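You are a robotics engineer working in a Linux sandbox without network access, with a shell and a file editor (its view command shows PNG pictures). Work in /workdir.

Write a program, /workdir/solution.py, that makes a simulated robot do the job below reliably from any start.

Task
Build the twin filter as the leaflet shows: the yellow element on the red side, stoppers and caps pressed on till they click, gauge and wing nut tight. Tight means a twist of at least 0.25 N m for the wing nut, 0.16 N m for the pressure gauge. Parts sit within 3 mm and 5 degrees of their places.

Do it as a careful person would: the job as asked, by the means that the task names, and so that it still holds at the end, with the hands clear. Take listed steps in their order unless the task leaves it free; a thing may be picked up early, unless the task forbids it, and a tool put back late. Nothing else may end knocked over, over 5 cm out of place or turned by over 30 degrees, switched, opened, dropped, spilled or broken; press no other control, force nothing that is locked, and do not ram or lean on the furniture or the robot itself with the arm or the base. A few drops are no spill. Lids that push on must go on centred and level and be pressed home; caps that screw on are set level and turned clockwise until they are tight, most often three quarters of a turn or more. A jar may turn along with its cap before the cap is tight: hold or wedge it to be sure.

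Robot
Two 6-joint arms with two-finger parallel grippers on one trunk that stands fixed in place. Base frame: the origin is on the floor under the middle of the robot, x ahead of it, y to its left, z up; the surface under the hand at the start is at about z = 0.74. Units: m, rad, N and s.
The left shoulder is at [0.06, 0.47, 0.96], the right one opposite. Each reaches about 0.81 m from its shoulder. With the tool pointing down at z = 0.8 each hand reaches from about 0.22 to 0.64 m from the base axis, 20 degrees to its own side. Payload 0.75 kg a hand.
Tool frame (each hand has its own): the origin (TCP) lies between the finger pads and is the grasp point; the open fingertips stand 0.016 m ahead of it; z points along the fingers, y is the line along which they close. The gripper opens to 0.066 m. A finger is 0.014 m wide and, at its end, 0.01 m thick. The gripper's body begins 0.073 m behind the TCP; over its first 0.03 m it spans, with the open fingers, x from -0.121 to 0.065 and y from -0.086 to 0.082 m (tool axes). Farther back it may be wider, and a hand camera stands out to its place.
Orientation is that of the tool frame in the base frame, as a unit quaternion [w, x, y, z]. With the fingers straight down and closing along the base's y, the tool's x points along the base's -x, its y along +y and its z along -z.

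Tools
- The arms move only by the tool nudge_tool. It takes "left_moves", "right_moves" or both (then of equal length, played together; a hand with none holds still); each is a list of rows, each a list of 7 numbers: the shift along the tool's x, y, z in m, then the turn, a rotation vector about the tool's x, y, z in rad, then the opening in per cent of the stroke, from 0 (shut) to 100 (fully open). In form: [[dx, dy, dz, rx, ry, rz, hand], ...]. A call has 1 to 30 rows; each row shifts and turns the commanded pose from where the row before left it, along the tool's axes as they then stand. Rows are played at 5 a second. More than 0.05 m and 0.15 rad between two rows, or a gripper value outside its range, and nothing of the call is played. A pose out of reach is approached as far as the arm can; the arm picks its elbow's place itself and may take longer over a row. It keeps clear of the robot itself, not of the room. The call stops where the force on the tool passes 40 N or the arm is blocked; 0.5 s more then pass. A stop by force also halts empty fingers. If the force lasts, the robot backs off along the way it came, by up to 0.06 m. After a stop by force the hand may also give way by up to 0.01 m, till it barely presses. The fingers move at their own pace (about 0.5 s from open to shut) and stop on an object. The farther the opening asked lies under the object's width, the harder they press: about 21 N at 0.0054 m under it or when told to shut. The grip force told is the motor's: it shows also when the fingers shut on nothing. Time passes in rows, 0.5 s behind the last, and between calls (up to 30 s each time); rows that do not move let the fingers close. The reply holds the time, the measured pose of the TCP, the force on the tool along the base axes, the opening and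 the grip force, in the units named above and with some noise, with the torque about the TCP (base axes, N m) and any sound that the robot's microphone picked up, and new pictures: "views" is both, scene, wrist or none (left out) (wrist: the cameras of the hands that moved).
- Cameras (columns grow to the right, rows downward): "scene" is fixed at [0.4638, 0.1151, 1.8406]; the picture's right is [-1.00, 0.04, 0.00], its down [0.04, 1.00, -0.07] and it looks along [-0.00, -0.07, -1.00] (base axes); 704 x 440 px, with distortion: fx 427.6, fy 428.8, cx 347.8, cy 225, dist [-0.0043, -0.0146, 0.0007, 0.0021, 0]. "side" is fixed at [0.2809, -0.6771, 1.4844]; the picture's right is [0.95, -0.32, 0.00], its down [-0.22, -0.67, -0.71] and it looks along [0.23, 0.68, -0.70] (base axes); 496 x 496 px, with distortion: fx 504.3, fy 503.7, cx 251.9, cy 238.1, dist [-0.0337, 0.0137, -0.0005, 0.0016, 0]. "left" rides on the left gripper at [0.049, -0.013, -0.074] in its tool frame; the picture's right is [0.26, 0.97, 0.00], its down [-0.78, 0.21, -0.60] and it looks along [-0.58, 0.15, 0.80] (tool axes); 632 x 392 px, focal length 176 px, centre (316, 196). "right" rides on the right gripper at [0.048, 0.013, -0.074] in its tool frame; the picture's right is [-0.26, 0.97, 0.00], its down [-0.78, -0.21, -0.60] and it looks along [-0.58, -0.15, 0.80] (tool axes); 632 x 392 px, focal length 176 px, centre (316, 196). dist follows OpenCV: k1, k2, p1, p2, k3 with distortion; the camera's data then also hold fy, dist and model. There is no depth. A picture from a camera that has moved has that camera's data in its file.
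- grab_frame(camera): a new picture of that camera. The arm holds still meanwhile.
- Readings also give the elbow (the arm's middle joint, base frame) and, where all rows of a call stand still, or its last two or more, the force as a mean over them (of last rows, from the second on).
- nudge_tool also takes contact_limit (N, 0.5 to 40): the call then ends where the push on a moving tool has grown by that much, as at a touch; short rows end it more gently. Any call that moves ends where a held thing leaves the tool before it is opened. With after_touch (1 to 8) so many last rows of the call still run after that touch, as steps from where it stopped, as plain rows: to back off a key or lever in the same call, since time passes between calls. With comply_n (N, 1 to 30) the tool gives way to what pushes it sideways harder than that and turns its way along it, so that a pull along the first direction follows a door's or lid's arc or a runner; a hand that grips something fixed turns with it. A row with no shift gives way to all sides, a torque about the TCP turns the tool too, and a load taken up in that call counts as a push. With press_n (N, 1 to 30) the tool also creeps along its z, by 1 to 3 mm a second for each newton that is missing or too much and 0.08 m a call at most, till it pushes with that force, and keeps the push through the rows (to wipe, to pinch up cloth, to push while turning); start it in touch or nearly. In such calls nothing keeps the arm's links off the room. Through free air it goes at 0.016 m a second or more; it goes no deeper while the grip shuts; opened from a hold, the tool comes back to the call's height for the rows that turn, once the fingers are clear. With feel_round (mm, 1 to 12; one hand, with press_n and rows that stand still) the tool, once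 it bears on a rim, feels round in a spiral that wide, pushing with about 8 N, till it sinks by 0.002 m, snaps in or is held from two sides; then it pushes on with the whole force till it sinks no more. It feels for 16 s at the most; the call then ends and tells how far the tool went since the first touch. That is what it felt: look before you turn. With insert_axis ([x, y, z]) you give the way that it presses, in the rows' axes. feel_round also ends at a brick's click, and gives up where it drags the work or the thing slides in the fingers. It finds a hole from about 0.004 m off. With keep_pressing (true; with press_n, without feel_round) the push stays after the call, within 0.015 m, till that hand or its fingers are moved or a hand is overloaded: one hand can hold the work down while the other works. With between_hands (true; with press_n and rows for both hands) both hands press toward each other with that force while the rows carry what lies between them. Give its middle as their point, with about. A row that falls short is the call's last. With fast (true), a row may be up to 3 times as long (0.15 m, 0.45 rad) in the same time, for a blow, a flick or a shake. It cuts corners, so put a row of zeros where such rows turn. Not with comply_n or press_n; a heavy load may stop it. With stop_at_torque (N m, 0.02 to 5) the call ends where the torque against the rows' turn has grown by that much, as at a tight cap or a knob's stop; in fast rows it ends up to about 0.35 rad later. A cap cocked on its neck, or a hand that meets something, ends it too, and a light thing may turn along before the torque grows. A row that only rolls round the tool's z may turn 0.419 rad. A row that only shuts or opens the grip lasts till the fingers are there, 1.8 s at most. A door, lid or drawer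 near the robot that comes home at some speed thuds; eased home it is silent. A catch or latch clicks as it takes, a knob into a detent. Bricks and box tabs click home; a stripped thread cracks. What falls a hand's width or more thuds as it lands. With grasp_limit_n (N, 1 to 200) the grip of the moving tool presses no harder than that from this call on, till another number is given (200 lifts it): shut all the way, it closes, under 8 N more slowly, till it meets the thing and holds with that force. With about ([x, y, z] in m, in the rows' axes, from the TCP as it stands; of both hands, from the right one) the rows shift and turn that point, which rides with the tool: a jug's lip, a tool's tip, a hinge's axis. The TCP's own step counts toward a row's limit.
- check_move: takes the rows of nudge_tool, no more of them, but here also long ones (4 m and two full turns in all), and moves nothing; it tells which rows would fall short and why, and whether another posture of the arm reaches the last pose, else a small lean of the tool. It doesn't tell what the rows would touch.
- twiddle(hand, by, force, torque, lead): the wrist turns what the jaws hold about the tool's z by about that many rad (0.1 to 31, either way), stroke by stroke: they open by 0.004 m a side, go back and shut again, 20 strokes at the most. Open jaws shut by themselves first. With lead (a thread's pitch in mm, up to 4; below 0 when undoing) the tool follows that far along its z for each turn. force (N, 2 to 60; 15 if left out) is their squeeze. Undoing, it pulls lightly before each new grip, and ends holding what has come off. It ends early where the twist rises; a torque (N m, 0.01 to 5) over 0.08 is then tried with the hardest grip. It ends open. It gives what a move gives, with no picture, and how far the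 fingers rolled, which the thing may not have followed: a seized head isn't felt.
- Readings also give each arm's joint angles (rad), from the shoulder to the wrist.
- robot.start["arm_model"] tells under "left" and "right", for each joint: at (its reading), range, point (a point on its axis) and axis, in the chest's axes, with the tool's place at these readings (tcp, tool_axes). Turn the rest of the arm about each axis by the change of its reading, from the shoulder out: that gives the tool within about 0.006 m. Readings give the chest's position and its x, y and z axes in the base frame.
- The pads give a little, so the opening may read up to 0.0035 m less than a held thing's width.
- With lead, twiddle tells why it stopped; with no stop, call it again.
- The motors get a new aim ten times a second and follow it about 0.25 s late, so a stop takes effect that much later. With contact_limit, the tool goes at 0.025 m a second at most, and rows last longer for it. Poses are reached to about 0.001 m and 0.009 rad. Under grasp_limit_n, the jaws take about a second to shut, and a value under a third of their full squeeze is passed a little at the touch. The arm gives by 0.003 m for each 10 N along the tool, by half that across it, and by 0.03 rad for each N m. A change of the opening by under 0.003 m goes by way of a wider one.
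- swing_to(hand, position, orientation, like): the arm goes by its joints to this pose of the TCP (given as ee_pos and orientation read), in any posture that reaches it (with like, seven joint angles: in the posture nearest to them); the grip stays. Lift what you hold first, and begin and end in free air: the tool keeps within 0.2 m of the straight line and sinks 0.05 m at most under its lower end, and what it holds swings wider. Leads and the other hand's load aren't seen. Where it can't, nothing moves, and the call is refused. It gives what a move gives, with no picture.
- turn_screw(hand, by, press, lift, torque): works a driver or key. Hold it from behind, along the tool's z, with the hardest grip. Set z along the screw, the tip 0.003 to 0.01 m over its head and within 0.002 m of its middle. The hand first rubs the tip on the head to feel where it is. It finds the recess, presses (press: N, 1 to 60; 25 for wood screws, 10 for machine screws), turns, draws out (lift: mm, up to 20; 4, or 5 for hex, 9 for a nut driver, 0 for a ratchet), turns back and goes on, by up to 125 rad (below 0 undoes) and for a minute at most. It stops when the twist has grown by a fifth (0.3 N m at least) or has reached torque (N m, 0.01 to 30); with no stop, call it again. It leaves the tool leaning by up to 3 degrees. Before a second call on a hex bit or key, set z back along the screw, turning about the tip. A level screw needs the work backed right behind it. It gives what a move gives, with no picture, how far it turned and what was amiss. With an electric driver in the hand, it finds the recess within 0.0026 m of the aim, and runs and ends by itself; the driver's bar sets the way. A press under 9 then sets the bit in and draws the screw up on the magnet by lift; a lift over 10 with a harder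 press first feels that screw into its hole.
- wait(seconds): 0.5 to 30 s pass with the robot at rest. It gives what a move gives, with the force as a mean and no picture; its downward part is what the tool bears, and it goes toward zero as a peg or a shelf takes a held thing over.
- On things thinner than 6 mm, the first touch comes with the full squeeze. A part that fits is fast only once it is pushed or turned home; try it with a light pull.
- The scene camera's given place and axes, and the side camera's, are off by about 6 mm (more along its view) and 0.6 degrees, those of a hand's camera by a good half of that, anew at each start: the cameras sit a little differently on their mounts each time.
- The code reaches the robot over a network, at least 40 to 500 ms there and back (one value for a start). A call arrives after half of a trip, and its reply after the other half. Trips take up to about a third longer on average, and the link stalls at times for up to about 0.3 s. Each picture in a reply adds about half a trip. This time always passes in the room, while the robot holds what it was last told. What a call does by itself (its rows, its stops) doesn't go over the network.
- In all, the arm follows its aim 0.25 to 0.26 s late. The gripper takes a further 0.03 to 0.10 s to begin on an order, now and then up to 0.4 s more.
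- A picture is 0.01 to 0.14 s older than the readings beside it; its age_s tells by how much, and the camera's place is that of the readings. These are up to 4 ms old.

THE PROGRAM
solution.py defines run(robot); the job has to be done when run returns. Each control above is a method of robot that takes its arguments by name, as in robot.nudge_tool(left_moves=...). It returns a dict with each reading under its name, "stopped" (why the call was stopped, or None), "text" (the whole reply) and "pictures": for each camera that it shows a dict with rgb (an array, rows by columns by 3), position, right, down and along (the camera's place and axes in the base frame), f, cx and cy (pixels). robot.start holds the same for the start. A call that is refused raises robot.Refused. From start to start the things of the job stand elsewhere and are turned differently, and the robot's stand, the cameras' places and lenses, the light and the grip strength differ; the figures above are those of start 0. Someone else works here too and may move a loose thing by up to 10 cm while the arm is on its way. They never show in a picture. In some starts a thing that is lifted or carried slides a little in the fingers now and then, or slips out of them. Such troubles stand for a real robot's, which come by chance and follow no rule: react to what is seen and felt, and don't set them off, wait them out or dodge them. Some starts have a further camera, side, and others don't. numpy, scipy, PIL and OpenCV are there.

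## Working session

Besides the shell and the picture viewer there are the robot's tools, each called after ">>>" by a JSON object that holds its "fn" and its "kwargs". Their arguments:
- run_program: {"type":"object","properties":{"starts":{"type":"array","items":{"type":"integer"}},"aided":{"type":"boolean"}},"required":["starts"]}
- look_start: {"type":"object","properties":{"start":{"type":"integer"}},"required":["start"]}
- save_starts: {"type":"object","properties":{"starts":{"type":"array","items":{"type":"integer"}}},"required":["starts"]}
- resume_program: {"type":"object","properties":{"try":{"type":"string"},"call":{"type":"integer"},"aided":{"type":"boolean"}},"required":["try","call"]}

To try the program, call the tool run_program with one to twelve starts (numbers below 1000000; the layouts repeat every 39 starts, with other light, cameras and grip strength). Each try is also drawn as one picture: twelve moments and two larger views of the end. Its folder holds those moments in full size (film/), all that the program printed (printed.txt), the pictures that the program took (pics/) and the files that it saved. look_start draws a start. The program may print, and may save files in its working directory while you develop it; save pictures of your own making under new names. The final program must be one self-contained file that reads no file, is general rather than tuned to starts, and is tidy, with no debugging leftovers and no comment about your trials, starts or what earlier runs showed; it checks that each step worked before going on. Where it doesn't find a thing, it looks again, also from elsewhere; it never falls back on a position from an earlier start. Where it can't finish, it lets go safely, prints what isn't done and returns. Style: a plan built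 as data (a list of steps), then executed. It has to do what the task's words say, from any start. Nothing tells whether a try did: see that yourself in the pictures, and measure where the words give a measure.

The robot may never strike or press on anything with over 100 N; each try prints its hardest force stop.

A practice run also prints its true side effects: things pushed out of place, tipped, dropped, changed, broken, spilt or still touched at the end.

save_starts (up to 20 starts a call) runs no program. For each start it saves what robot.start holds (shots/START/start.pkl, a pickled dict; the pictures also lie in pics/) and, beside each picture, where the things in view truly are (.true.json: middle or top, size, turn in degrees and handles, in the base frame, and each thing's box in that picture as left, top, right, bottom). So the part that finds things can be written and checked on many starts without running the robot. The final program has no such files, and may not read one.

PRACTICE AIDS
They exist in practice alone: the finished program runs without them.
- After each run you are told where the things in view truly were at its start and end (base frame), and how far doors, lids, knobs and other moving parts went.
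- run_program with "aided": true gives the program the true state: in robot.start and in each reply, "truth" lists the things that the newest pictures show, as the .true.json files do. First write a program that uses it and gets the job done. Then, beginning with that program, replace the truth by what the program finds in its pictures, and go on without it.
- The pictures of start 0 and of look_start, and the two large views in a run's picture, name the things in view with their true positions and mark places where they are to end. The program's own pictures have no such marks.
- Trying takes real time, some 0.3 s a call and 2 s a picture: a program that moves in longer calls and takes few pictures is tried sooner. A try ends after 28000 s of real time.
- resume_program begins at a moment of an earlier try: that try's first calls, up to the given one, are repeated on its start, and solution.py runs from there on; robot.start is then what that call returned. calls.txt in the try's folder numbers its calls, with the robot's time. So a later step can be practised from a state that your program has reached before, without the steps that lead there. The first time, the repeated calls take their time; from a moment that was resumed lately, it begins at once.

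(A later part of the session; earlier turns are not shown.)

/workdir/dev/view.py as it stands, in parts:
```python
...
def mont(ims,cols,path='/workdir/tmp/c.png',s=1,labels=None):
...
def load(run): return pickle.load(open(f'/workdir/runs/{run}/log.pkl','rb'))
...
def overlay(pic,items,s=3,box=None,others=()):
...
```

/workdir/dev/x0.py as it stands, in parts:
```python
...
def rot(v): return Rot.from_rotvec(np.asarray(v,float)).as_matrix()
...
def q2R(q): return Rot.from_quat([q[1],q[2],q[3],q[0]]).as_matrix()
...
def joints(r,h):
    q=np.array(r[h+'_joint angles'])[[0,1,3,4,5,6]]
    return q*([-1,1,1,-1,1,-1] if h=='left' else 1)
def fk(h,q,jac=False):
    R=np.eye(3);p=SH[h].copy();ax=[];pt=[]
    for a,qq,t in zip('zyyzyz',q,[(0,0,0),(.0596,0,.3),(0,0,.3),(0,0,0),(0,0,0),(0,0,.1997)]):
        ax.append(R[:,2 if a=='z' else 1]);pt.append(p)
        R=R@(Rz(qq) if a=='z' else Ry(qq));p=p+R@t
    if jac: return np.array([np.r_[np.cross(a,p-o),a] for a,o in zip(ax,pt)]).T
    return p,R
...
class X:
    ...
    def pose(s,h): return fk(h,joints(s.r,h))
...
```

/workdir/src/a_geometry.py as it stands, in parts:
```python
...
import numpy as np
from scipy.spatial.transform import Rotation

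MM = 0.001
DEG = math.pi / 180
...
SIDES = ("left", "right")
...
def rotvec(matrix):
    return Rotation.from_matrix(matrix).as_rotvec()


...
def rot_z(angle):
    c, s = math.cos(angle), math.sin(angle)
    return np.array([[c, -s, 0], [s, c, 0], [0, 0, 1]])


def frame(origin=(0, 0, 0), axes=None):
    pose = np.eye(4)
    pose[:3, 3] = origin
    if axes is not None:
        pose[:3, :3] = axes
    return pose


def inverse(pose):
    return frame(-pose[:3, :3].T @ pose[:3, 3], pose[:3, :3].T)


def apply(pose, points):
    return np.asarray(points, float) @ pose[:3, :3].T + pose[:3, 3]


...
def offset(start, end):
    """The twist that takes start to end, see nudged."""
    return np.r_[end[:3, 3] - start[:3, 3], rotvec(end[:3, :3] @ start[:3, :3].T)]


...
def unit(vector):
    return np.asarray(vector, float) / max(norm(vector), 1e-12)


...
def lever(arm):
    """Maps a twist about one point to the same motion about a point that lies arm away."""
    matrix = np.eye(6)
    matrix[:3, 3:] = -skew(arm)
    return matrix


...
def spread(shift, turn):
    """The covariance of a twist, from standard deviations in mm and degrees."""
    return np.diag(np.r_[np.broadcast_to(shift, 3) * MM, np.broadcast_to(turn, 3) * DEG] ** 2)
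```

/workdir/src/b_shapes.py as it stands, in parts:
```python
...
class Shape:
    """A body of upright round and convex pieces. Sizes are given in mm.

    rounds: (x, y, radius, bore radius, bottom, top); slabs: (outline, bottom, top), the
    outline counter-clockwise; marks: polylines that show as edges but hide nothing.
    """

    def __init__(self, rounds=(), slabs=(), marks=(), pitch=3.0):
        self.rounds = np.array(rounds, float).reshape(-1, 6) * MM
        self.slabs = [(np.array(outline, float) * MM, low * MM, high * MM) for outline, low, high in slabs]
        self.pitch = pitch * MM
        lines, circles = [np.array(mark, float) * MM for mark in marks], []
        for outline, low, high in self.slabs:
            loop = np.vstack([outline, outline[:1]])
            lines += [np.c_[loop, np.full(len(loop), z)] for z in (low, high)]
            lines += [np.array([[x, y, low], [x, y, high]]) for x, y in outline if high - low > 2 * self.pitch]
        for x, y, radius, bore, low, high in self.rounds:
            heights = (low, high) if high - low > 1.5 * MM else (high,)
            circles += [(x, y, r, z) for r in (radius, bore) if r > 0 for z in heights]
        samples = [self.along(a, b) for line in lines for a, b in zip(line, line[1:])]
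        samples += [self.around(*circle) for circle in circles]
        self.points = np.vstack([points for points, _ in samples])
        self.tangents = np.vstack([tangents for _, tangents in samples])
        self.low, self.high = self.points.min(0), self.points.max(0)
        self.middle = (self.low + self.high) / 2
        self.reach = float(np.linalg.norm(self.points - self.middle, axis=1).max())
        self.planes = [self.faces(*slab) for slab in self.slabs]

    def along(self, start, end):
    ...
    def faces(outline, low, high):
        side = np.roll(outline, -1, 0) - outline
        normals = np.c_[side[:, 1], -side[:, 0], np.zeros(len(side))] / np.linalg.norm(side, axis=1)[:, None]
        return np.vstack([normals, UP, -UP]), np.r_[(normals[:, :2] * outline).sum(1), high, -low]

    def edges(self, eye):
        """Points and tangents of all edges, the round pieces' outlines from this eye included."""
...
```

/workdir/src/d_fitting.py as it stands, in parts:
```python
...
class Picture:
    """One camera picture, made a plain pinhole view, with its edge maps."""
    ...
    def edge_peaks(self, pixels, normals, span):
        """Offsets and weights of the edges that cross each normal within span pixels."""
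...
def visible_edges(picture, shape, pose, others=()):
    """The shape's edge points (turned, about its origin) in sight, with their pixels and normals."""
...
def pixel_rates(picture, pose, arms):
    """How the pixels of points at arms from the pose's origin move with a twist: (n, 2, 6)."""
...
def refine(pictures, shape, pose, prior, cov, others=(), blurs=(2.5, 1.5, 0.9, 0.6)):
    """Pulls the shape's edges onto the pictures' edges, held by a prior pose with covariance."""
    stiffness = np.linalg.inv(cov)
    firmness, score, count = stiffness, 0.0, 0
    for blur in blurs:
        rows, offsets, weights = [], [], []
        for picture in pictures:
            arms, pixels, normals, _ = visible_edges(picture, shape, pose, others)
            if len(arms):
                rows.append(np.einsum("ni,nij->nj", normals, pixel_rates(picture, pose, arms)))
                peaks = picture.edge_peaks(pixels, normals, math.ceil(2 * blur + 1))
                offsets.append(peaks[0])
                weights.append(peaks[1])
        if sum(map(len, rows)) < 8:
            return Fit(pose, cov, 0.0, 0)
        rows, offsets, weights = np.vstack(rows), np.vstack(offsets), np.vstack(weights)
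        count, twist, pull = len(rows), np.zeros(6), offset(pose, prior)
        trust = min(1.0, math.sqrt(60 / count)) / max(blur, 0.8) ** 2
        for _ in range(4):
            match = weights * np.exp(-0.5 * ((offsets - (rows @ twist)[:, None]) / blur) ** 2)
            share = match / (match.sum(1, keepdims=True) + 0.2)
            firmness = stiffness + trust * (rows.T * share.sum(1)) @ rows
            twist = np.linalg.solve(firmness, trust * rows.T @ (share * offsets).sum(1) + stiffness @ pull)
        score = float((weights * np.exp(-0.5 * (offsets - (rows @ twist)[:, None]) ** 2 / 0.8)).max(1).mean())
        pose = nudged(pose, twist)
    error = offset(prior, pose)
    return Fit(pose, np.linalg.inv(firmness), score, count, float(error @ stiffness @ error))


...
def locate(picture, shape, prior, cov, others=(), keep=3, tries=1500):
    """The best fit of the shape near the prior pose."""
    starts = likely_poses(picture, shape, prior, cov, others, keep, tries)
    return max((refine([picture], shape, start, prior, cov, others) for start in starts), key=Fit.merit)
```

View /workdir/tmp/c.png

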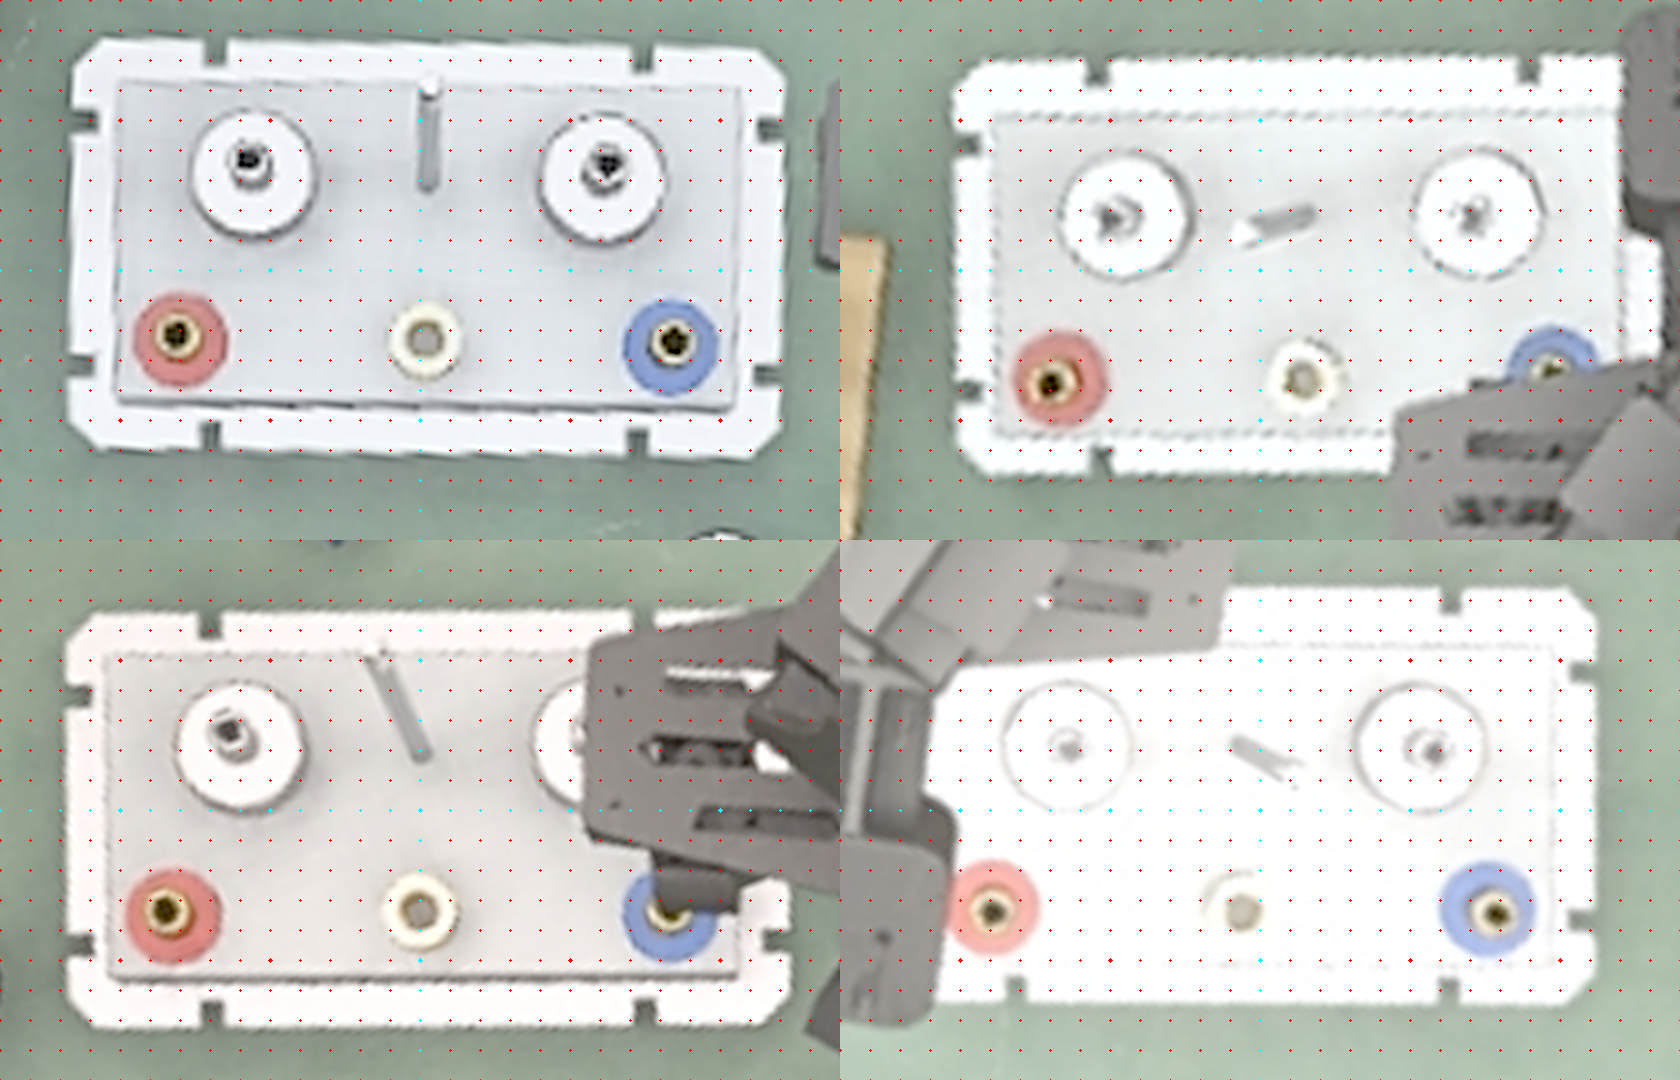

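```bash
cd /workdir; python3 - <<'E'
import sys; sys.path.insert(0,'dev')
from view import *
L=load('003_start3')
out=[]
for i,r in enumerate(L):
    if i in (5,26,27):
        print(i,r['right_opening'],list(r['pictures']))
        im=r['pictures']['right']['rgb'][130:392,0:632]
        im=cv2.resize((255*(im/255.)**.5).astype(np.uint8),None,fx=2.5,fy=2.5,interpolation=cv2.INTER_CUBIC)
        for x in range(0,632,20):
            for y in range(140,392,20): cv2.circle(im,(int((x+.5)*2.5),int((y-130+.5)*2.5)),1 if x%100 or y%100 else 3,(255,0,0),-1)
        out.append(im)
mont(out,1)
E
```

```text
5 0.0661 ['right']
26 0.0331 ['right']
27 0.0 ['right']
```

View /workdir/tmp/c.png

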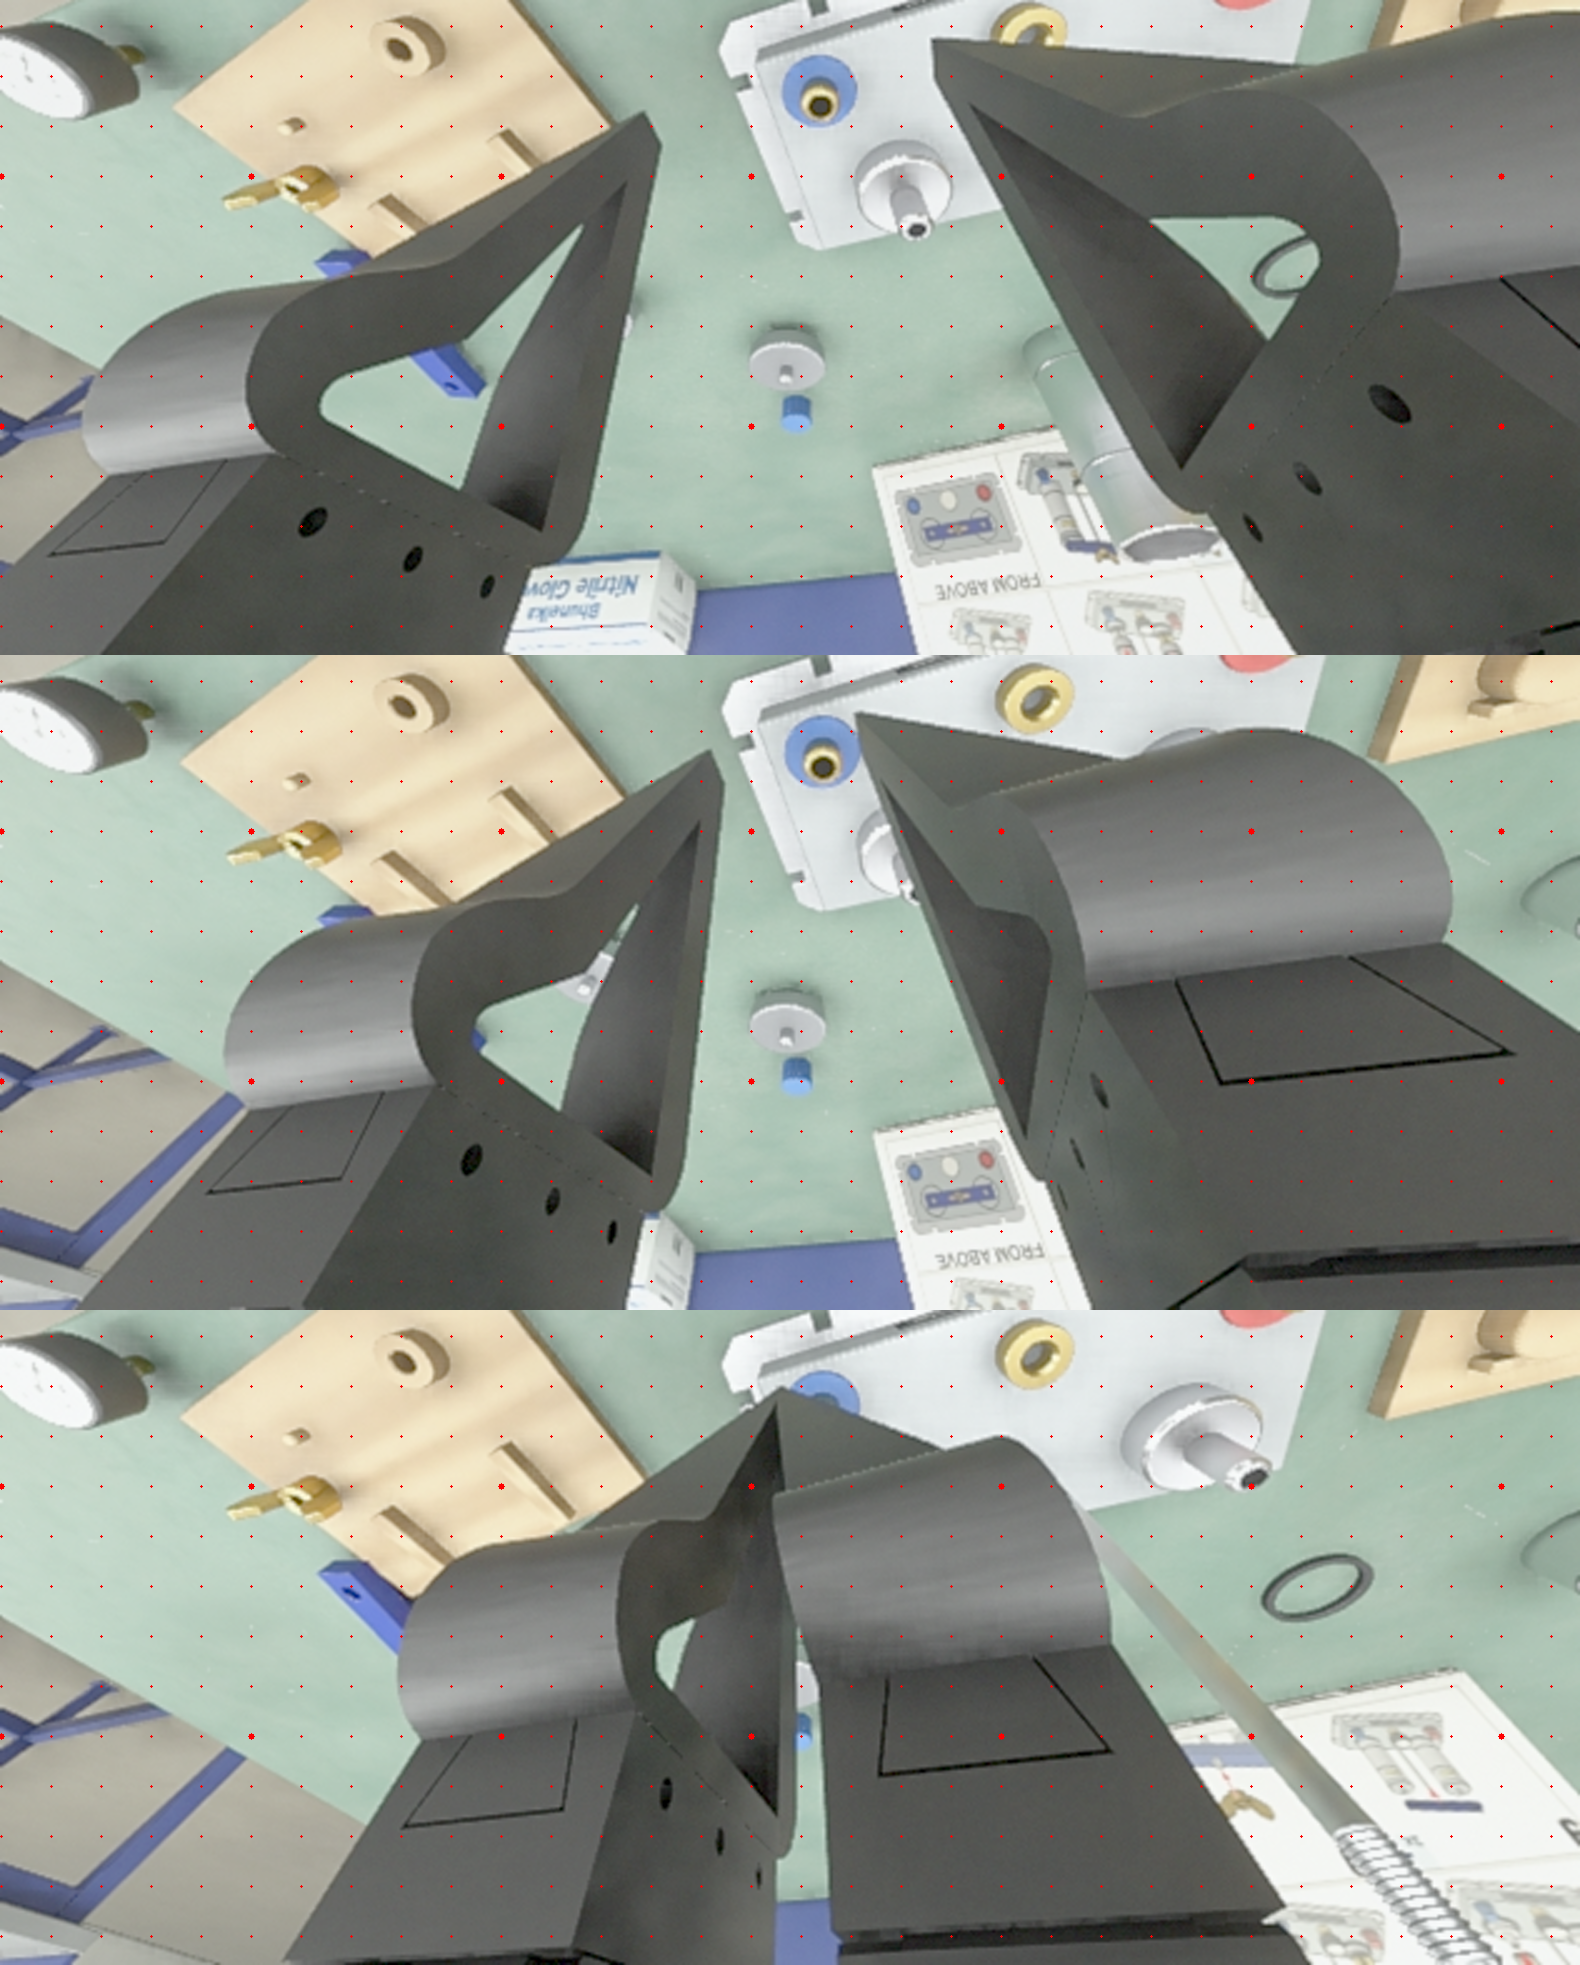

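```bash
cd /workdir; cat > tmp/fing.py <<'E'
import sys; sys.path[:0]=['dev','src']
from view import *
from d_fitting import *
from x0 import q2R
np.set_printoptions(precision=2,suppress=True)
M={}
for h in SIDES:
    ms=[]
    for i in range(40):
        d=pickle.load(open(f'shots/{i}/start.pkl','rb'))
        T=frame(d[h+'_ee_pos'],q2R(d[h+'_orientation']));C=Picture(d['pictures'][h]).pose
        m=inverse(T)@C;ms.append(np.r_[m[:3,3]*1e3,np.degrees(rotvec(m[:3,:3]))])
    ms=np.array(ms);print(h,ms.mean(0),ms.std(0));M[h]=ms.mean(0)
    print(np.round(rot(M[h][3:]*DEG).T,4).tolist())
mount=frame(M['right'][:3]*MM,rot(M['right'][3:]*DEG))
P={'Ltipn':(-1,[(644,112),(710,750),(778,1388)]),'Ltipf':(-1,[(660,145),(724,783)]),'Rtipn':(1,[(933,38),(856,712),(778,1388)]),'Rtipf':(1,[(934,75),(860,747)]),
'Lbi':(-1,[(278,454),(440,1086),(636,1712)]),'Lbo':(-1,[(108,473),(247,1109),(425,1737)]),'Lbf':(-1,[(532,570),(642,1210)]),'Lhf':(-1,[(543,530),(652,1176),(777,1814)]),'Lk':(-1,[(455,258),(570,893),(710,1518)]),
'Rbi':(1,[(1393,291),(1088,992)]),'Rbo':(1,[(1444,943),(1111,1644)]),'Rbf':(1,[(1212,512),(1045,1182)]),'Rhf':(1,[(1183,468),(1027,1138)]),'Lh1':(-1,[(314,521),(471,1158),(666,1793)]),'Rh1':(1,[(1389,403),(1100,1090)]),'Lh2':(-1,[(413,558),(552,1201),(719,1841)]),'Rh2':(1,[(1307,478),(1077,1153)]),'Lrail':(-1,[(100,654),(304,1305),(574,1950)]),'Rknuck':(1,[(1270,729),(1003,1436)]),'Rk':(1,[(1125,118),(950,808)])}
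for n,(s,pts) in P.items():
    A=np.zeros((3,3));b=np.zeros(3)
    for X,Y in pts:
        k=Y//655;u=X/2.5;v=(Y-655*k)/2.5+130
        d=unit(mount[:3,:3]@[(u-316)/176.5,(v-196)/176.5,1]);o=mount[:3,3]-[0,s*[.0661,.0331,0][k]/2,0]
        Q=np.eye(3)-np.outer(d,d);A+=Q;b+=Q@o
    print(n,np.linalg.solve(A,b)*1e3)
E
python3 tmp/fing.py
```

```text
left [ 48.79 -13.04 -75.04 -31.15 -23.96  72.43] [0.97 0.97 0.72 0.07 0.08 0.06]
[[0.2562, 0.9666, -0.0001], [-0.7758, 0.2056, -0.5965], [-0.5765, 0.1529, 0.8026]]
right [ 48.49  12.9  -73.22 -25.71 -33.37 100.8 ] [0.82 0.93 0.78 0.11 0.11 0.09]
[[-0.256, 0.9667, -0.0003], [-0.7756, -0.2056, -0.5968], [-0.577, -0.1525, 0.8024]]
Ltipn [ 6.89 -0.79 18.25]
Ltipf [-0.92  0.4  15.17]
Rtipn [ 8.96 -0.1  14.6 ]
Rtipf [-0.49 -0.17 16.93]
Lbi [ 19.33  -6.48 -57.85]
Lbo [ 20.77 -23.23 -58.32]
Lbf [-20.8   -9.26 -57.38]
Lhf [-15.76  -5.86 -54.63]
Lk [ 19.16  -4.12 -37.19]
Rbi [ 19.28   8.04 -57.28]
Rbo [ 20.79  25.23 -58.22]
Rbf [-17.07   7.79 -58.08]
Rhf [-16.87   7.57 -54.09]
Lh1 [ 13.26  -6.18 -60.93]
Rh1 [ 12.24   8.15 -60.31]
Lh2 [  1.56  -6.26 -61.05]
Rh2 [  0.37   7.98 -60.47]
Lrail [ 20.28  -5.76 -69.57]
Rknuck [ 28.75  23.22 -46.74]
Rk [ 19.21   5.53 -36.35]
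```

```bash
cd /workdir; python3 - <<'E'
s=open('src/b_shapes.py').read()
s=s.replace("from scipy.spatial.transform import Rotation\n","")
s=s.replace("""    outline counter-clockwise; marks: polylines that show as edges but hide nothing.
""","""    outline counter-clockwise; marks: polylines that show as edges but hide nothing;
    lumps: corner lists of convex pieces that hide but show no edges.
""")
s=s.replace("marks=(), pitch=3.0","marks=(), lumps=(), pitch=3.0")
s=s.replace("""        self.planes = [self.faces(*slab) for slab in self.slabs]
""","""        self.lumps = [np.array(lump, float) * MM for lump in lumps]
        hulls = [np.unique(ConvexHull(lump).equations.round(7), axis=0) for lump in self.lumps]
        self.planes = [self.faces(*slab) for slab in self.slabs] + [(hull[:, :3], -hull[:, 3]) for hull in hulls]
""")
open('src/b_shapes.py','w').write(s)
s=open('src/a_geometry.py').read()
s=s.replace("from scipy.spatial.transform","from scipy.spatial import ConvexHull\nfrom scipy.spatial.transform")
open('src/a_geometry.py','w').write(s)
E
cat > dev/ba.py <<'E'
"""bundle adjustment of shape parameters"""
from d_fitting import *
def ba(make,P,obs,iters=4,blur=(1.5,1.0,.7,.6),sig=2.0,fixed=(),say=True):
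    """obs: dicts pic,pose,prior,cov,others,(arg)"""
    P=dict(P);P0=dict(P);keys=[k for k in P if k not in fixed];n=len(keys)
    for it in range(iters):
        b=blur[min(it,len(blur)-1)];H=np.eye(n)/sig**2;g=np.array([P0[k]-P[k] for k in keys])/sig**2;cache={};sc=[]
        for o in obs:
            a=o.get('arg')
            if a not in cache:
                mk=(lambda p:make(p)) if a is None else (lambda p:make(p,a))
                cache[a]=(mk(P),[mk({**P,k:P[k]+1e-4}) for k in keys],[mk({**P,k:P[k]-1e-4}) for k in keys])
            S,Sp,Sm=cache[a];pic=o['pic'];ot=o.get('others',())
            f=refine([pic],S,o['pose'],o['prior'],o['cov'],ot,blurs=(b,b));o['pose']=T=f.pose;o['fit']=f;sc.append(f.score)
            arms,px,nr,keep=visible_edges(pic,S,T,ot)
            if len(arms)<8: continue
            eye=apply(inverse(T),pic.pose[:3,3]);p0=S.edges(eye)[0]
            rate=np.einsum('ni,nij->nj',nr,pixel_rates(pic,T,arms));D=[]
            for s1,s2 in zip(Sp,Sm):
                p1=s1.edges(eye)[0];e=1e-4
                if len(p1)!=len(p0): p1=s2.edges(eye)[0];e=-e
                D.append((((p1-p0)[keep]/e@T[:3,:3].T)*rate[:,:3]).sum(1) if len(p1)==len(p0) else np.zeros(len(keep)))
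            D=np.array(D).T
            off,w=pic.edge_peaks(px,nr,math.ceil(2*b+1));m=w*np.exp(-.5*(off/b)**2);sh=m/(m.sum(1,keepdims=True)+.2);W=sh.sum(1);r=(sh*off).sum(1)
            K=np.linalg.inv(o['cov'])*o.get('k',3);A=K+(rate.T*W)@rate;B=(rate.T*W)@D;ga=rate.T@r+K@offset(T,o['prior'])
            H+=(D.T*W)@D-B.T@np.linalg.solve(A,B);g+=D.T@r-B.T@np.linalg.solve(A,ga)
        d=np.linalg.solve(H,g)
        for k,x in zip(keys,d): P[k]+=x
        if say: print(it,'score %.3f'%np.mean(sc),'max step %.2f'%np.abs(d).max())
    sd=np.sqrt(np.diag(np.linalg.inv(H)))
    print(' '.join(f'{k}={P[k]:.2f}({s:.2f})' for k,s in zip(keys,sd)))
    return P
E
cat > tmp/fing2.py <<'E'
import sys; sys.path[:0]=['dev','src']
from view import *
from ba import *
from x0 import q2R
np.set_printoptions(precision=2,suppress=True)
MO={h:frame([.0486,s*.013,-.074],Rotation.from_matrix(np.array([[-.256*s,.9667,0],[-.7757,-.2056*s,-.5966],[-.5768,-.1527*s,.8025]]).T).as_matrix()) for h,s in (('left',-1),('right',1))}
def make(P,half):
    marks=[]
    for s in (-1,1):
        def pt(x,y,z): return (x,s*(half+y),z)
        tn=pt(P['tnx'],P['ty'],P['tz']);tf=pt(P['tfx'],P['ty'],P['tz'])
        marks+=[[tn,tf,pt(P['fx'],P['fy'],-45)],[pt(P['tnx'],P['ty']+P['tt'],P['tz']),pt(P['ox'],P['oy'],-20)],[pt(P['bix'],P['biy']+2,P['bz']),pt(P['box'],P['boy']-1,P['bz'])],[pt(P['box'],P['boy'],-60),pt(P['box'],P['boy'],-69)],[pt(P['bfx'],P['biy'],-60),pt(P['bfx'],P['biy'],-69)]]
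    return Shape(marks=marks,pitch=1.2)
P=dict(tnx=5,tfx=-4,ty=0,tz=16,fx=-21,fy=6,tt=.3,ox=14,oy=15,bix=19,biy=7,bz=-58,box=20,boy=24,bfx=-20)
obs=[]
def add(d,h):
    pic=Picture(d['pictures'][h]);pic.pose=MO[h];half=round(d[h+'_opening']*500,1)
    half=33.0 if half>32.8 else half
    o=dict(pic=pic,prior=np.eye(4),cov=spread(2,.35),arg=half,h=h,k=1)
    o['pose']=locate(pic,make(P,half),o['prior'],o['cov']).pose;pic.maps={};obs.append(o)
for i in range(30):
    d=pickle.load(open(f'shots/{i}/start.pkl','rb'))
    for h in SIDES: add(d,h)
L=load('003_start3');add(L[26],'right');add(L[27],'right')
P=ba(make,P,obs,8,blur=(2,2,1.5,1,.7),fixed=('bix',))
for h in SIDES:
    E=np.array([offset(np.eye(4),o['pose']) for o in obs if o['h']==h]);E[:,:3]*=1e3;E[:,3:]/=DEG;print(h,E.mean(0),E.std(0))
print(np.sort([o['fit'].score for o in obs]))
mont([overlay(o['pic'],[(make(P,o['arg']),o['pose'])],1.4,(0,120,632,392)) for o in obs[:4]+obs[-2:]],2)
E
python3 tmp/fing2.py
```

```text
0 score 0.434 max step 3.89
1 score 0.622 max step 1.32
2 score 0.716 max step 1.12
3 score 0.755 max step 0.34
4 score 0.770 max step 0.26
5 score 0.772 max step 0.28
6 score 0.773 max step 0.25
7 score 0.773 max step 0.14
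tnx=8.84(0.21) tfx=-0.45(0.18) ty=-0.31(0.09) tz=13.91(0.35) fx=-21.85(0.24) fy=5.61(0.12) tt=2.73(0.46) ox=15.84(0.19) oy=16.79(0.44) biy=7.42(0.13) bz=-52.87(0.27) box=19.60(0.11) boy=26.54(0.31) bfx=-17.83(0.22)
left [-0.05 -0.9   0.32  0.03 -0.   -0.03] [2.08 1.98 3.05 0.16 0.2  0.25]
right [ 0.44  0.67 -0.18  0.03  0.   -0.09] [2.21 2.12 3.01 0.24 0.23 0.29]
[0.22 0.59 0.66 0.68 0.68 0.76 0.76 0.76 0.76 0.77 0.77 0.77 0.77 0.77 0.78 0.78 0.78 0.78 0.78 0.78 0.78 0.78 0.78 0.78 0.78 0.79 0.79 0.79 0.79 0.79 0.79 0.79 0.79
 0.79 0.79 0.79 0.79 0.79 0.79 0.8  0.8  0.8  0.8  0.8  0.8  0.8  0.8  0.8  0.8  0.8  0.8  0.81 0.81 0.81 0.81 0.81 0.81 0.81 0.81 0.82 0.83 0.83]
```

View /workdir/tmp/c.png

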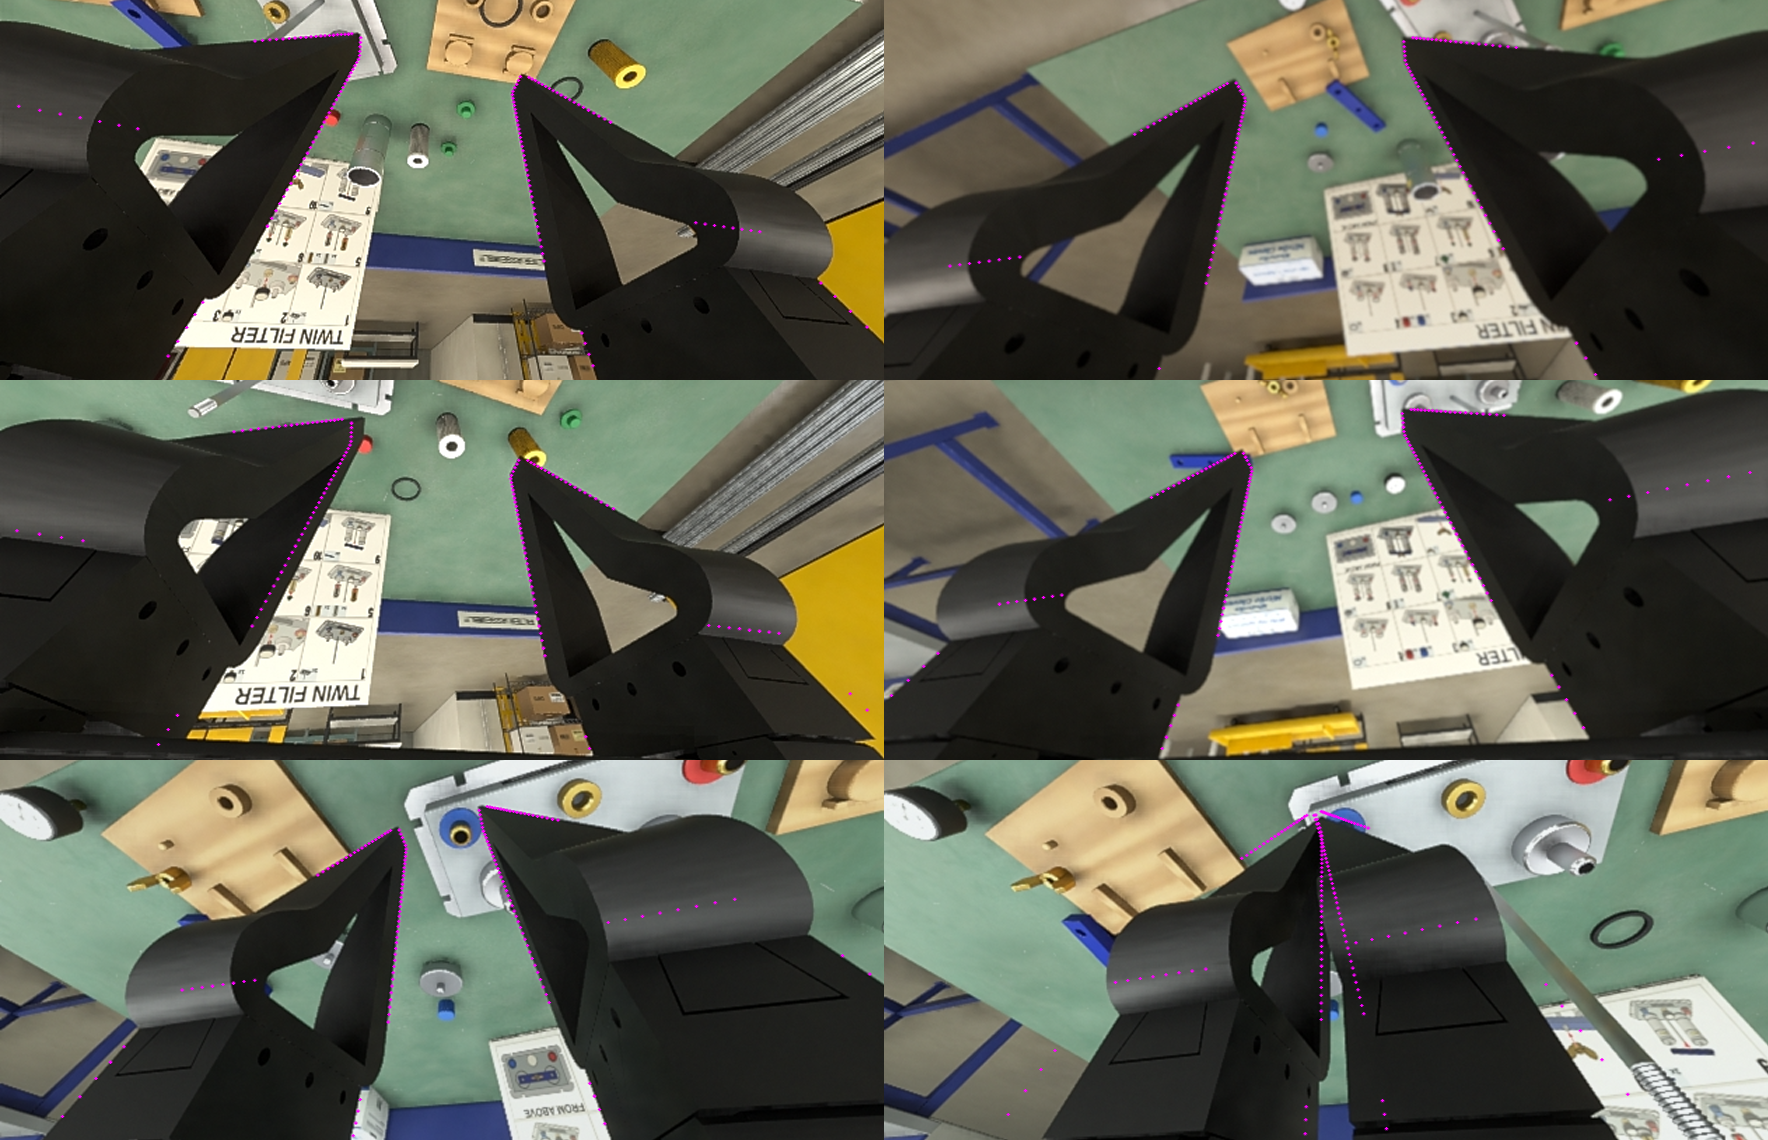

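```bash
cd /workdir; cat > dev/common.py <<'E'
import sys; sys.path[:0]=['/workdir/dev','/workdir/src']
from view import *
from ba import *
import x0
np.set_printoptions(precision=2,suppress=True,linewidth=170)
MO={h:frame([.0486,s*.013,-.074],Rotation.from_matrix(np.array([[-.256*s,.9667,0],[-.7757,-.2056*s,-.5966],[-.5768,-.1527*s,.8025]]).T).as_matrix()) for h,s in (('left',-1),('right',1))}
@lru_cache(None)
def hand(half):
    lumps=[];marks=[]
    for s in (-1,1):
        f=lambda L:[(x,s*(half+y),z) for x,y,z in L]
        lumps+=[f([(8,0,16),(-1,0,16),(8,2,16),(-1,2,16),(19,5,-37),(19,23,-37),(-23,6,-50),(-23,25,-50),(19,7,-58),(19,25,-58),(-21,7,-58),(-21,25,-58)]),
          f([(x,y,z) for x,z in [(19,-36),(27,-41),(30,-49),(27,-56),(20,-58),(19,-58)] for y in (5.5,25)]),
          f([(x,y,z) for x in(-20,20) for y in (7,25) for z in(-58,-73)])]
        marks+=[f([(8,0,16),(-1,0,16)])]
    return Shape(marks=marks,lumps=lumps)
def tool(r,h): p,R=x0.fk(h,x0.joints(r,h));return frame(p,R)
def wrist(r,h,mount=None):
    pic=Picture(r['pictures'][h]);T=tool(r,h);pic.pose=T@(MO[h] if mount is None else mount)
    return pic,T,[(hand(round(r[h+'_opening']*500)),T)]
def tw(x): return np.r_[x[:3]*1e3,x[3:]/DEG]
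def truth_pose(t):
    return frame([t['centre'][0],t['centre'][1],t['foot_top_z'][0]],rot_z(t['yaw']*DEG))
E
cat > tmp/base1.py <<'E'
import sys; sys.path[:0]=['dev']
from common import *
def make(P):
    g=lambda k:P[k];bh=g('bh');ph=g('ph');sy=g('sy');py=g('py')
    rounds=[(0,sy,g('rr'),0,bh,184),(0,py,g('gr'),g('gb'),bh,g('gh'))]
    for s in(-1,1):
        rounds+=[(s*g('sx'),sy,g('sr'),0,bh,g('sh')),(s*g('sx'),sy,g('pr'),g('pb'),g('sh'),g('pt')),(s*g('px'),py,g('dr'),0,bh,bh+g('dh')),(s*g('px'),py,g('nr'),g('nb'),bh+g('dh'),g('nh'))]
    marks=[]
    for a in(-1,1):
        for b in(-1,1):
            marks+=[[(a*x,b*y,ph) for x,y in[(g('mx')-g('mw'),70),(g('mx')-g('mw'),70-g('md')),(g('mx')+g('mw'),70-g('md')),(g('mx')+g('mw'),70)]],[(a*x,b*y,ph) for x,y in[(122,g('my')-g('mw')),(122-g('md'),g('my')-g('mw')),(122-g('md'),g('my')+g('mw')),(122,g('my')+g('mw'))]]]
    marks+=[[(x,-g('by')-.4,z) for x,z in[(-g('lx'),g('l0')),(g('lx'),g('l0')),(g('lx'),g('l1')),(-g('lx'),g('l1')),(-g('lx'),g('l0'))]]]
    return Shape(rounds,[(box(-122,122,-g('Y'),g('Y'),g('c')),0,ph),(box(-g('bx'),g('bx'),-g('by'),g('by')),ph,bh)],marks)
P=dict(Y=70,c=11,ph=4,bx=104,by=52,bh=24,sx=58,sy=25,sr=21,sh=36,pr=6,pb=4,pt=60,px=82,py=-28,dr=16,dh=1,nr=8,nb=5,nh=38,gr=12,gb=6,gh=32,rr=4,mx=73,my=42,mw=3.5,md=9,lx=42,l0=9,l1=20)
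obs=[]
import time
for run in ['005_start9','005_start37']:
    L=load(run);B=truth_pose(L[0]['truth'][0])
    for i,r in enumerate(L):
        if r.get('tag')!='base': continue
        pic,T,ot=wrist(r,'right');J=lever(B[:3,3]-T[:3,3]);cov=J@spread(8,2.5)@J.T
        t=time.time();f=locate(pic,make(P),B,cov,ot,tries=4000);pic.maps={}
        obs.append(dict(pic=pic,pose=f.pose,prior=B,cov=cov,others=ot,T=T,r=r,run=run,i=i,k=1))
print(time.time()-t)
P=ba(make,P,obs,10,blur=(3,3,2,2,1.5,1,.7),sig=3)
for o in obs:
    Tt=o['prior']@inverse(o['pose'])@o['T'];e=offset(o['T'],Tt);q=x0.joints(o['r'],'right')
    print(o['i'],'%.2f'%o['fit'].score,o['fit'].count,tw(e),'q',q)
pickle.dump((P,[(o['run'],o['i'],o['pose'],o['fit'].score) for o in obs]),open('tmp/base1.pkl','wb'))
mont([overlay(obs[k]['pic'],[(make(P),obs[k]['pose'])],2.2,(130,0,520,260),obs[k]['others']) for k in (1,8,10,14,18,29)],2)
E
python3 tmp/base1.py
```

```text
0.28023743629455566
0 score 0.409 max step 3.07
1 score 0.492 max step 2.11
2 score 0.551 max step 1.34
3 score 0.587 max step 1.11
4 score 0.610 max step 0.97
5 score 0.639 max step 0.91
6 score 0.658 max step 0.42
7 score 0.666 max step 0.30
8 score 0.669 max step 0.22
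9 score 0.670 max step 0.12
Y=69.86(0.03) c=10.19(0.07) ph=0.17(0.06) bx=104.61(0.04) by=54.63(0.03) bh=21.07(0.05) sx=58.05(0.03) sy=18.74(0.04) sr=20.69(0.03) sh=36.40(0.07) pr=6.83(0.04) pb=3.00(0.06) pt=59.54(0.08) px=82.04(0.03) py=-35.26(0.04) dr=15.71(0.02) dh=2.76(0.06) nr=7.10(0.03) nb=4.00(0.05) nh=37.32(0.08) gr=11.56(0.04) gb=5.58(0.07) gh=32.88(0.08) rr=3.60(0.02) mx=73.17(0.08) my=41.85(0.10) mw=3.68(0.06) md=9.00(3.00) lx=44.88(0.14) l0=3.38(0.12) l1=15.63(0.11)
3 0.67 1127 [-0.73 -2.34 -3.67  2.02  2.9   0.44] q [0.85 0.3  1.36 0.   1.48 0.85]
4 0.68 1079 [ 1.12 -0.55 -3.28  1.92  2.81  0.25] q [ 0.81  0.37  1.25 -0.    1.51  0.03]
5 0.67 1027 [ 0.84 -0.19 -3.89  2.24  2.33  0.24] q [ 0.78  0.36  1.32 -0.    1.49 -0.79]
6 0.64 1078 [ 1.8  -0.66 -4.34  2.68  2.4   0.46] q [ 0.78  0.42  1.17 -0.    1.54 -1.83]
7 0.67 1074 [-0.35 -1.63 -3.48  2.7   3.24  0.36] q [0.84 0.36 1.31 0.   1.49 1.71]
8 0.70 1103 [ 1.19 -3.86 -4.46  1.34  2.5  -0.85] q [ 0.82 -0.01  1.98 -0.02  0.84  0.04]
9 0.68 1047 [ 0.67 -0.31 -3.11  1.76  2.68 -0.4 ] q [ 0.82  0.02  1.88 -0.    1.23  0.03]
10 0.69 791 [-0.1  -1.52 -1.84  1.65  1.65 -1.3 ] q [ 0.81  0.16  2.01 -0.    0.95  0.02]
11 0.68 728 [ 3.79 -7.63 -4.83  0.92  1.01 -2.22] q [ 0.82  0.16  2.33 -0.08  0.24  0.11]
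12 0.68 732 [ 0.59 -8.88 -6.29  0.41  2.04 -2.24] q [ 0.97  0.18  2.27 -0.72  0.48  1.41]
13 0.68 846 [  3.32 -13.06  -7.57  -0.12   1.24  -2.77] q [ 1.05  0.18  2.41 -1.67  0.43  2.26]
14 0.67 1038 [ 0.63 -0.26 -3.5   1.75  2.79 -0.41] q [ 0.82  0.04  1.85 -0.01  1.26  0.04]
15 0.69 993 [-3.49 -4.85 -6.43  0.79  3.12 -0.55] q [ 1.14  0.09  1.83 -0.36  1.1   1.28]
16 0.70 826 [-1.08 -7.09 -5.01  0.6   2.57 -1.62] q [ 1.1   0.3   1.94 -0.45  0.79  1.4 ]
17 0.66 837 [ -1.36 -10.75  -8.85   0.09   2.43  -2.08] q [ 1.15  0.33  2.   -0.89  0.74  1.82]
18 0.69 981 [-3.63 -5.46 -7.31  0.81  2.91 -0.55] q [ 1.15  0.12  1.81 -0.36  1.12  1.28]
19 0.66 983 [ 5.05 -0.55 -1.41  2.79  0.78 -0.78] q [ 0.41  0.07  1.9   0.36  1.08 -1.32]
20 0.59 868 [ 5.88 -2.67 -1.87  2.01  0.49 -1.76] q [ 0.43  0.28  2.05  0.51  0.7  -1.51]
21 0.58 752 [11.84 -6.3  -1.54  1.98 -0.53 -2.44] q [ 0.29  0.38  2.11  1.2   0.81 -2.24]
22 0.55 556 [14.76 -7.99 -1.78  2.2  -0.92 -2.22] q [ 0.2   0.33  2.13  1.35  1.05 -2.33]
23 0.66 988 [ 5.   -0.34 -1.7   2.94  0.8  -0.53] q [ 0.4   0.03  1.85  0.36  1.17 -1.29]
3 0.70 1119 [ 1.28 -3.38 -7.39 -1.23  0.76 -1.16] q [0.76 0.28 1.4  0.   1.47 0.76]
4 0.70 1068 [ 3.47 -3.72 -7.19 -0.98  0.97 -1.28] q [ 0.72  0.36  1.28 -0.01  1.5  -0.06]
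5 0.70 1039 [ 3.19 -3.3  -8.04 -0.64  0.91 -1.2 ] q [ 0.69  0.35  1.33 -0.01  1.49 -0.87]
6 0.67 1107 [ 4.99 -3.24 -8.33 -0.07  1.47 -1.27] q [ 0.69  0.41  1.19 -0.01  1.54 -1.92]
7 0.70 1021 [ 2.21 -3.18 -7.61 -1.08  1.48 -1.06] q [ 0.74  0.34  1.35 -0.    1.48  1.61]
8 0.72 1090 [ 2.36 -3.71 -8.23 -0.61  1.18 -1.25] q [ 0.69 -0.02  2.    0.04  0.84 -0.11]
9 0.71 964 [ 2.68 -4.2  -6.68 -0.8   0.85 -1.15] q [ 0.7   0.01  1.9  -0.01  1.23 -0.09]
10 0.70 740 [ 0.14 -5.15 -6.12 -0.89  0.24 -1.38] q [ 0.69  0.15  2.03 -0.01  0.94 -0.09]
11 0.71 692 [ 0.48 -4.89 -9.88 -0.32  0.71 -1.3 ] q [ 0.68  0.15  2.35  0.19  0.23 -0.29]
12 0.65 729 [ 2.18 -6.3  -8.72 -0.96 -0.08 -1.67] q [ 0.84  0.15  2.32 -0.71  0.41  1.29]
13 0.63 843 [ 5.21 -5.25 -7.45 -0.05 -1.04 -1.74] q [ 0.9   0.16  2.46 -1.86  0.37  2.32]
14 0.70 972 [ 2.85 -3.97 -6.04 -0.87  0.88 -1.18] q [ 0.7   0.04  1.87 -0.01  1.26 -0.08]
15 0.71 1018 [ 0.7  -5.18 -7.98 -1.09  0.06 -1.49] q [ 1.04  0.04  1.89 -0.35  1.05  1.2 ]
16 0.69 834 [ 1.3  -5.79 -8.   -1.1   0.03 -1.54] q [ 0.99  0.26  2.   -0.45  0.73  1.32]
17 0.66 815 [ 2.33 -6.26 -8.76 -0.66 -0.56 -1.89] q [ 1.04  0.28  2.07 -0.94  0.67  1.78]
18 0.71 999 [ 1.05 -5.   -8.18 -1.04 -0.03 -1.56] q [ 1.04  0.06  1.89 -0.35  1.07  1.19]
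19 0.69 987 [ 2.77 -2.32 -7.94  0.31  1.42 -0.96] q [ 0.3   0.07  1.86  0.36  1.13 -1.41]
20 0.62 874 [ 0.88 -2.04 -7.15  0.2   1.43 -1.03] q [ 0.32  0.3   2.    0.48  0.76 -1.6 ]
21 0.58 803 [ 2.47 -1.04 -7.18  0.99  1.23 -0.63] q [ 0.18  0.42  2.04  1.11  0.88 -2.24]
22 0.57 599 [ 2.59 -0.56 -5.84  0.7   1.56 -0.64] q [ 0.09  0.37  2.05  1.25  1.13 -2.3 ]
23 0.70 987 [ 2.23 -1.95 -8.31  0.16  1.41 -0.8 ] q [ 0.29  0.07  1.79  0.36  1.22 -1.39]
```

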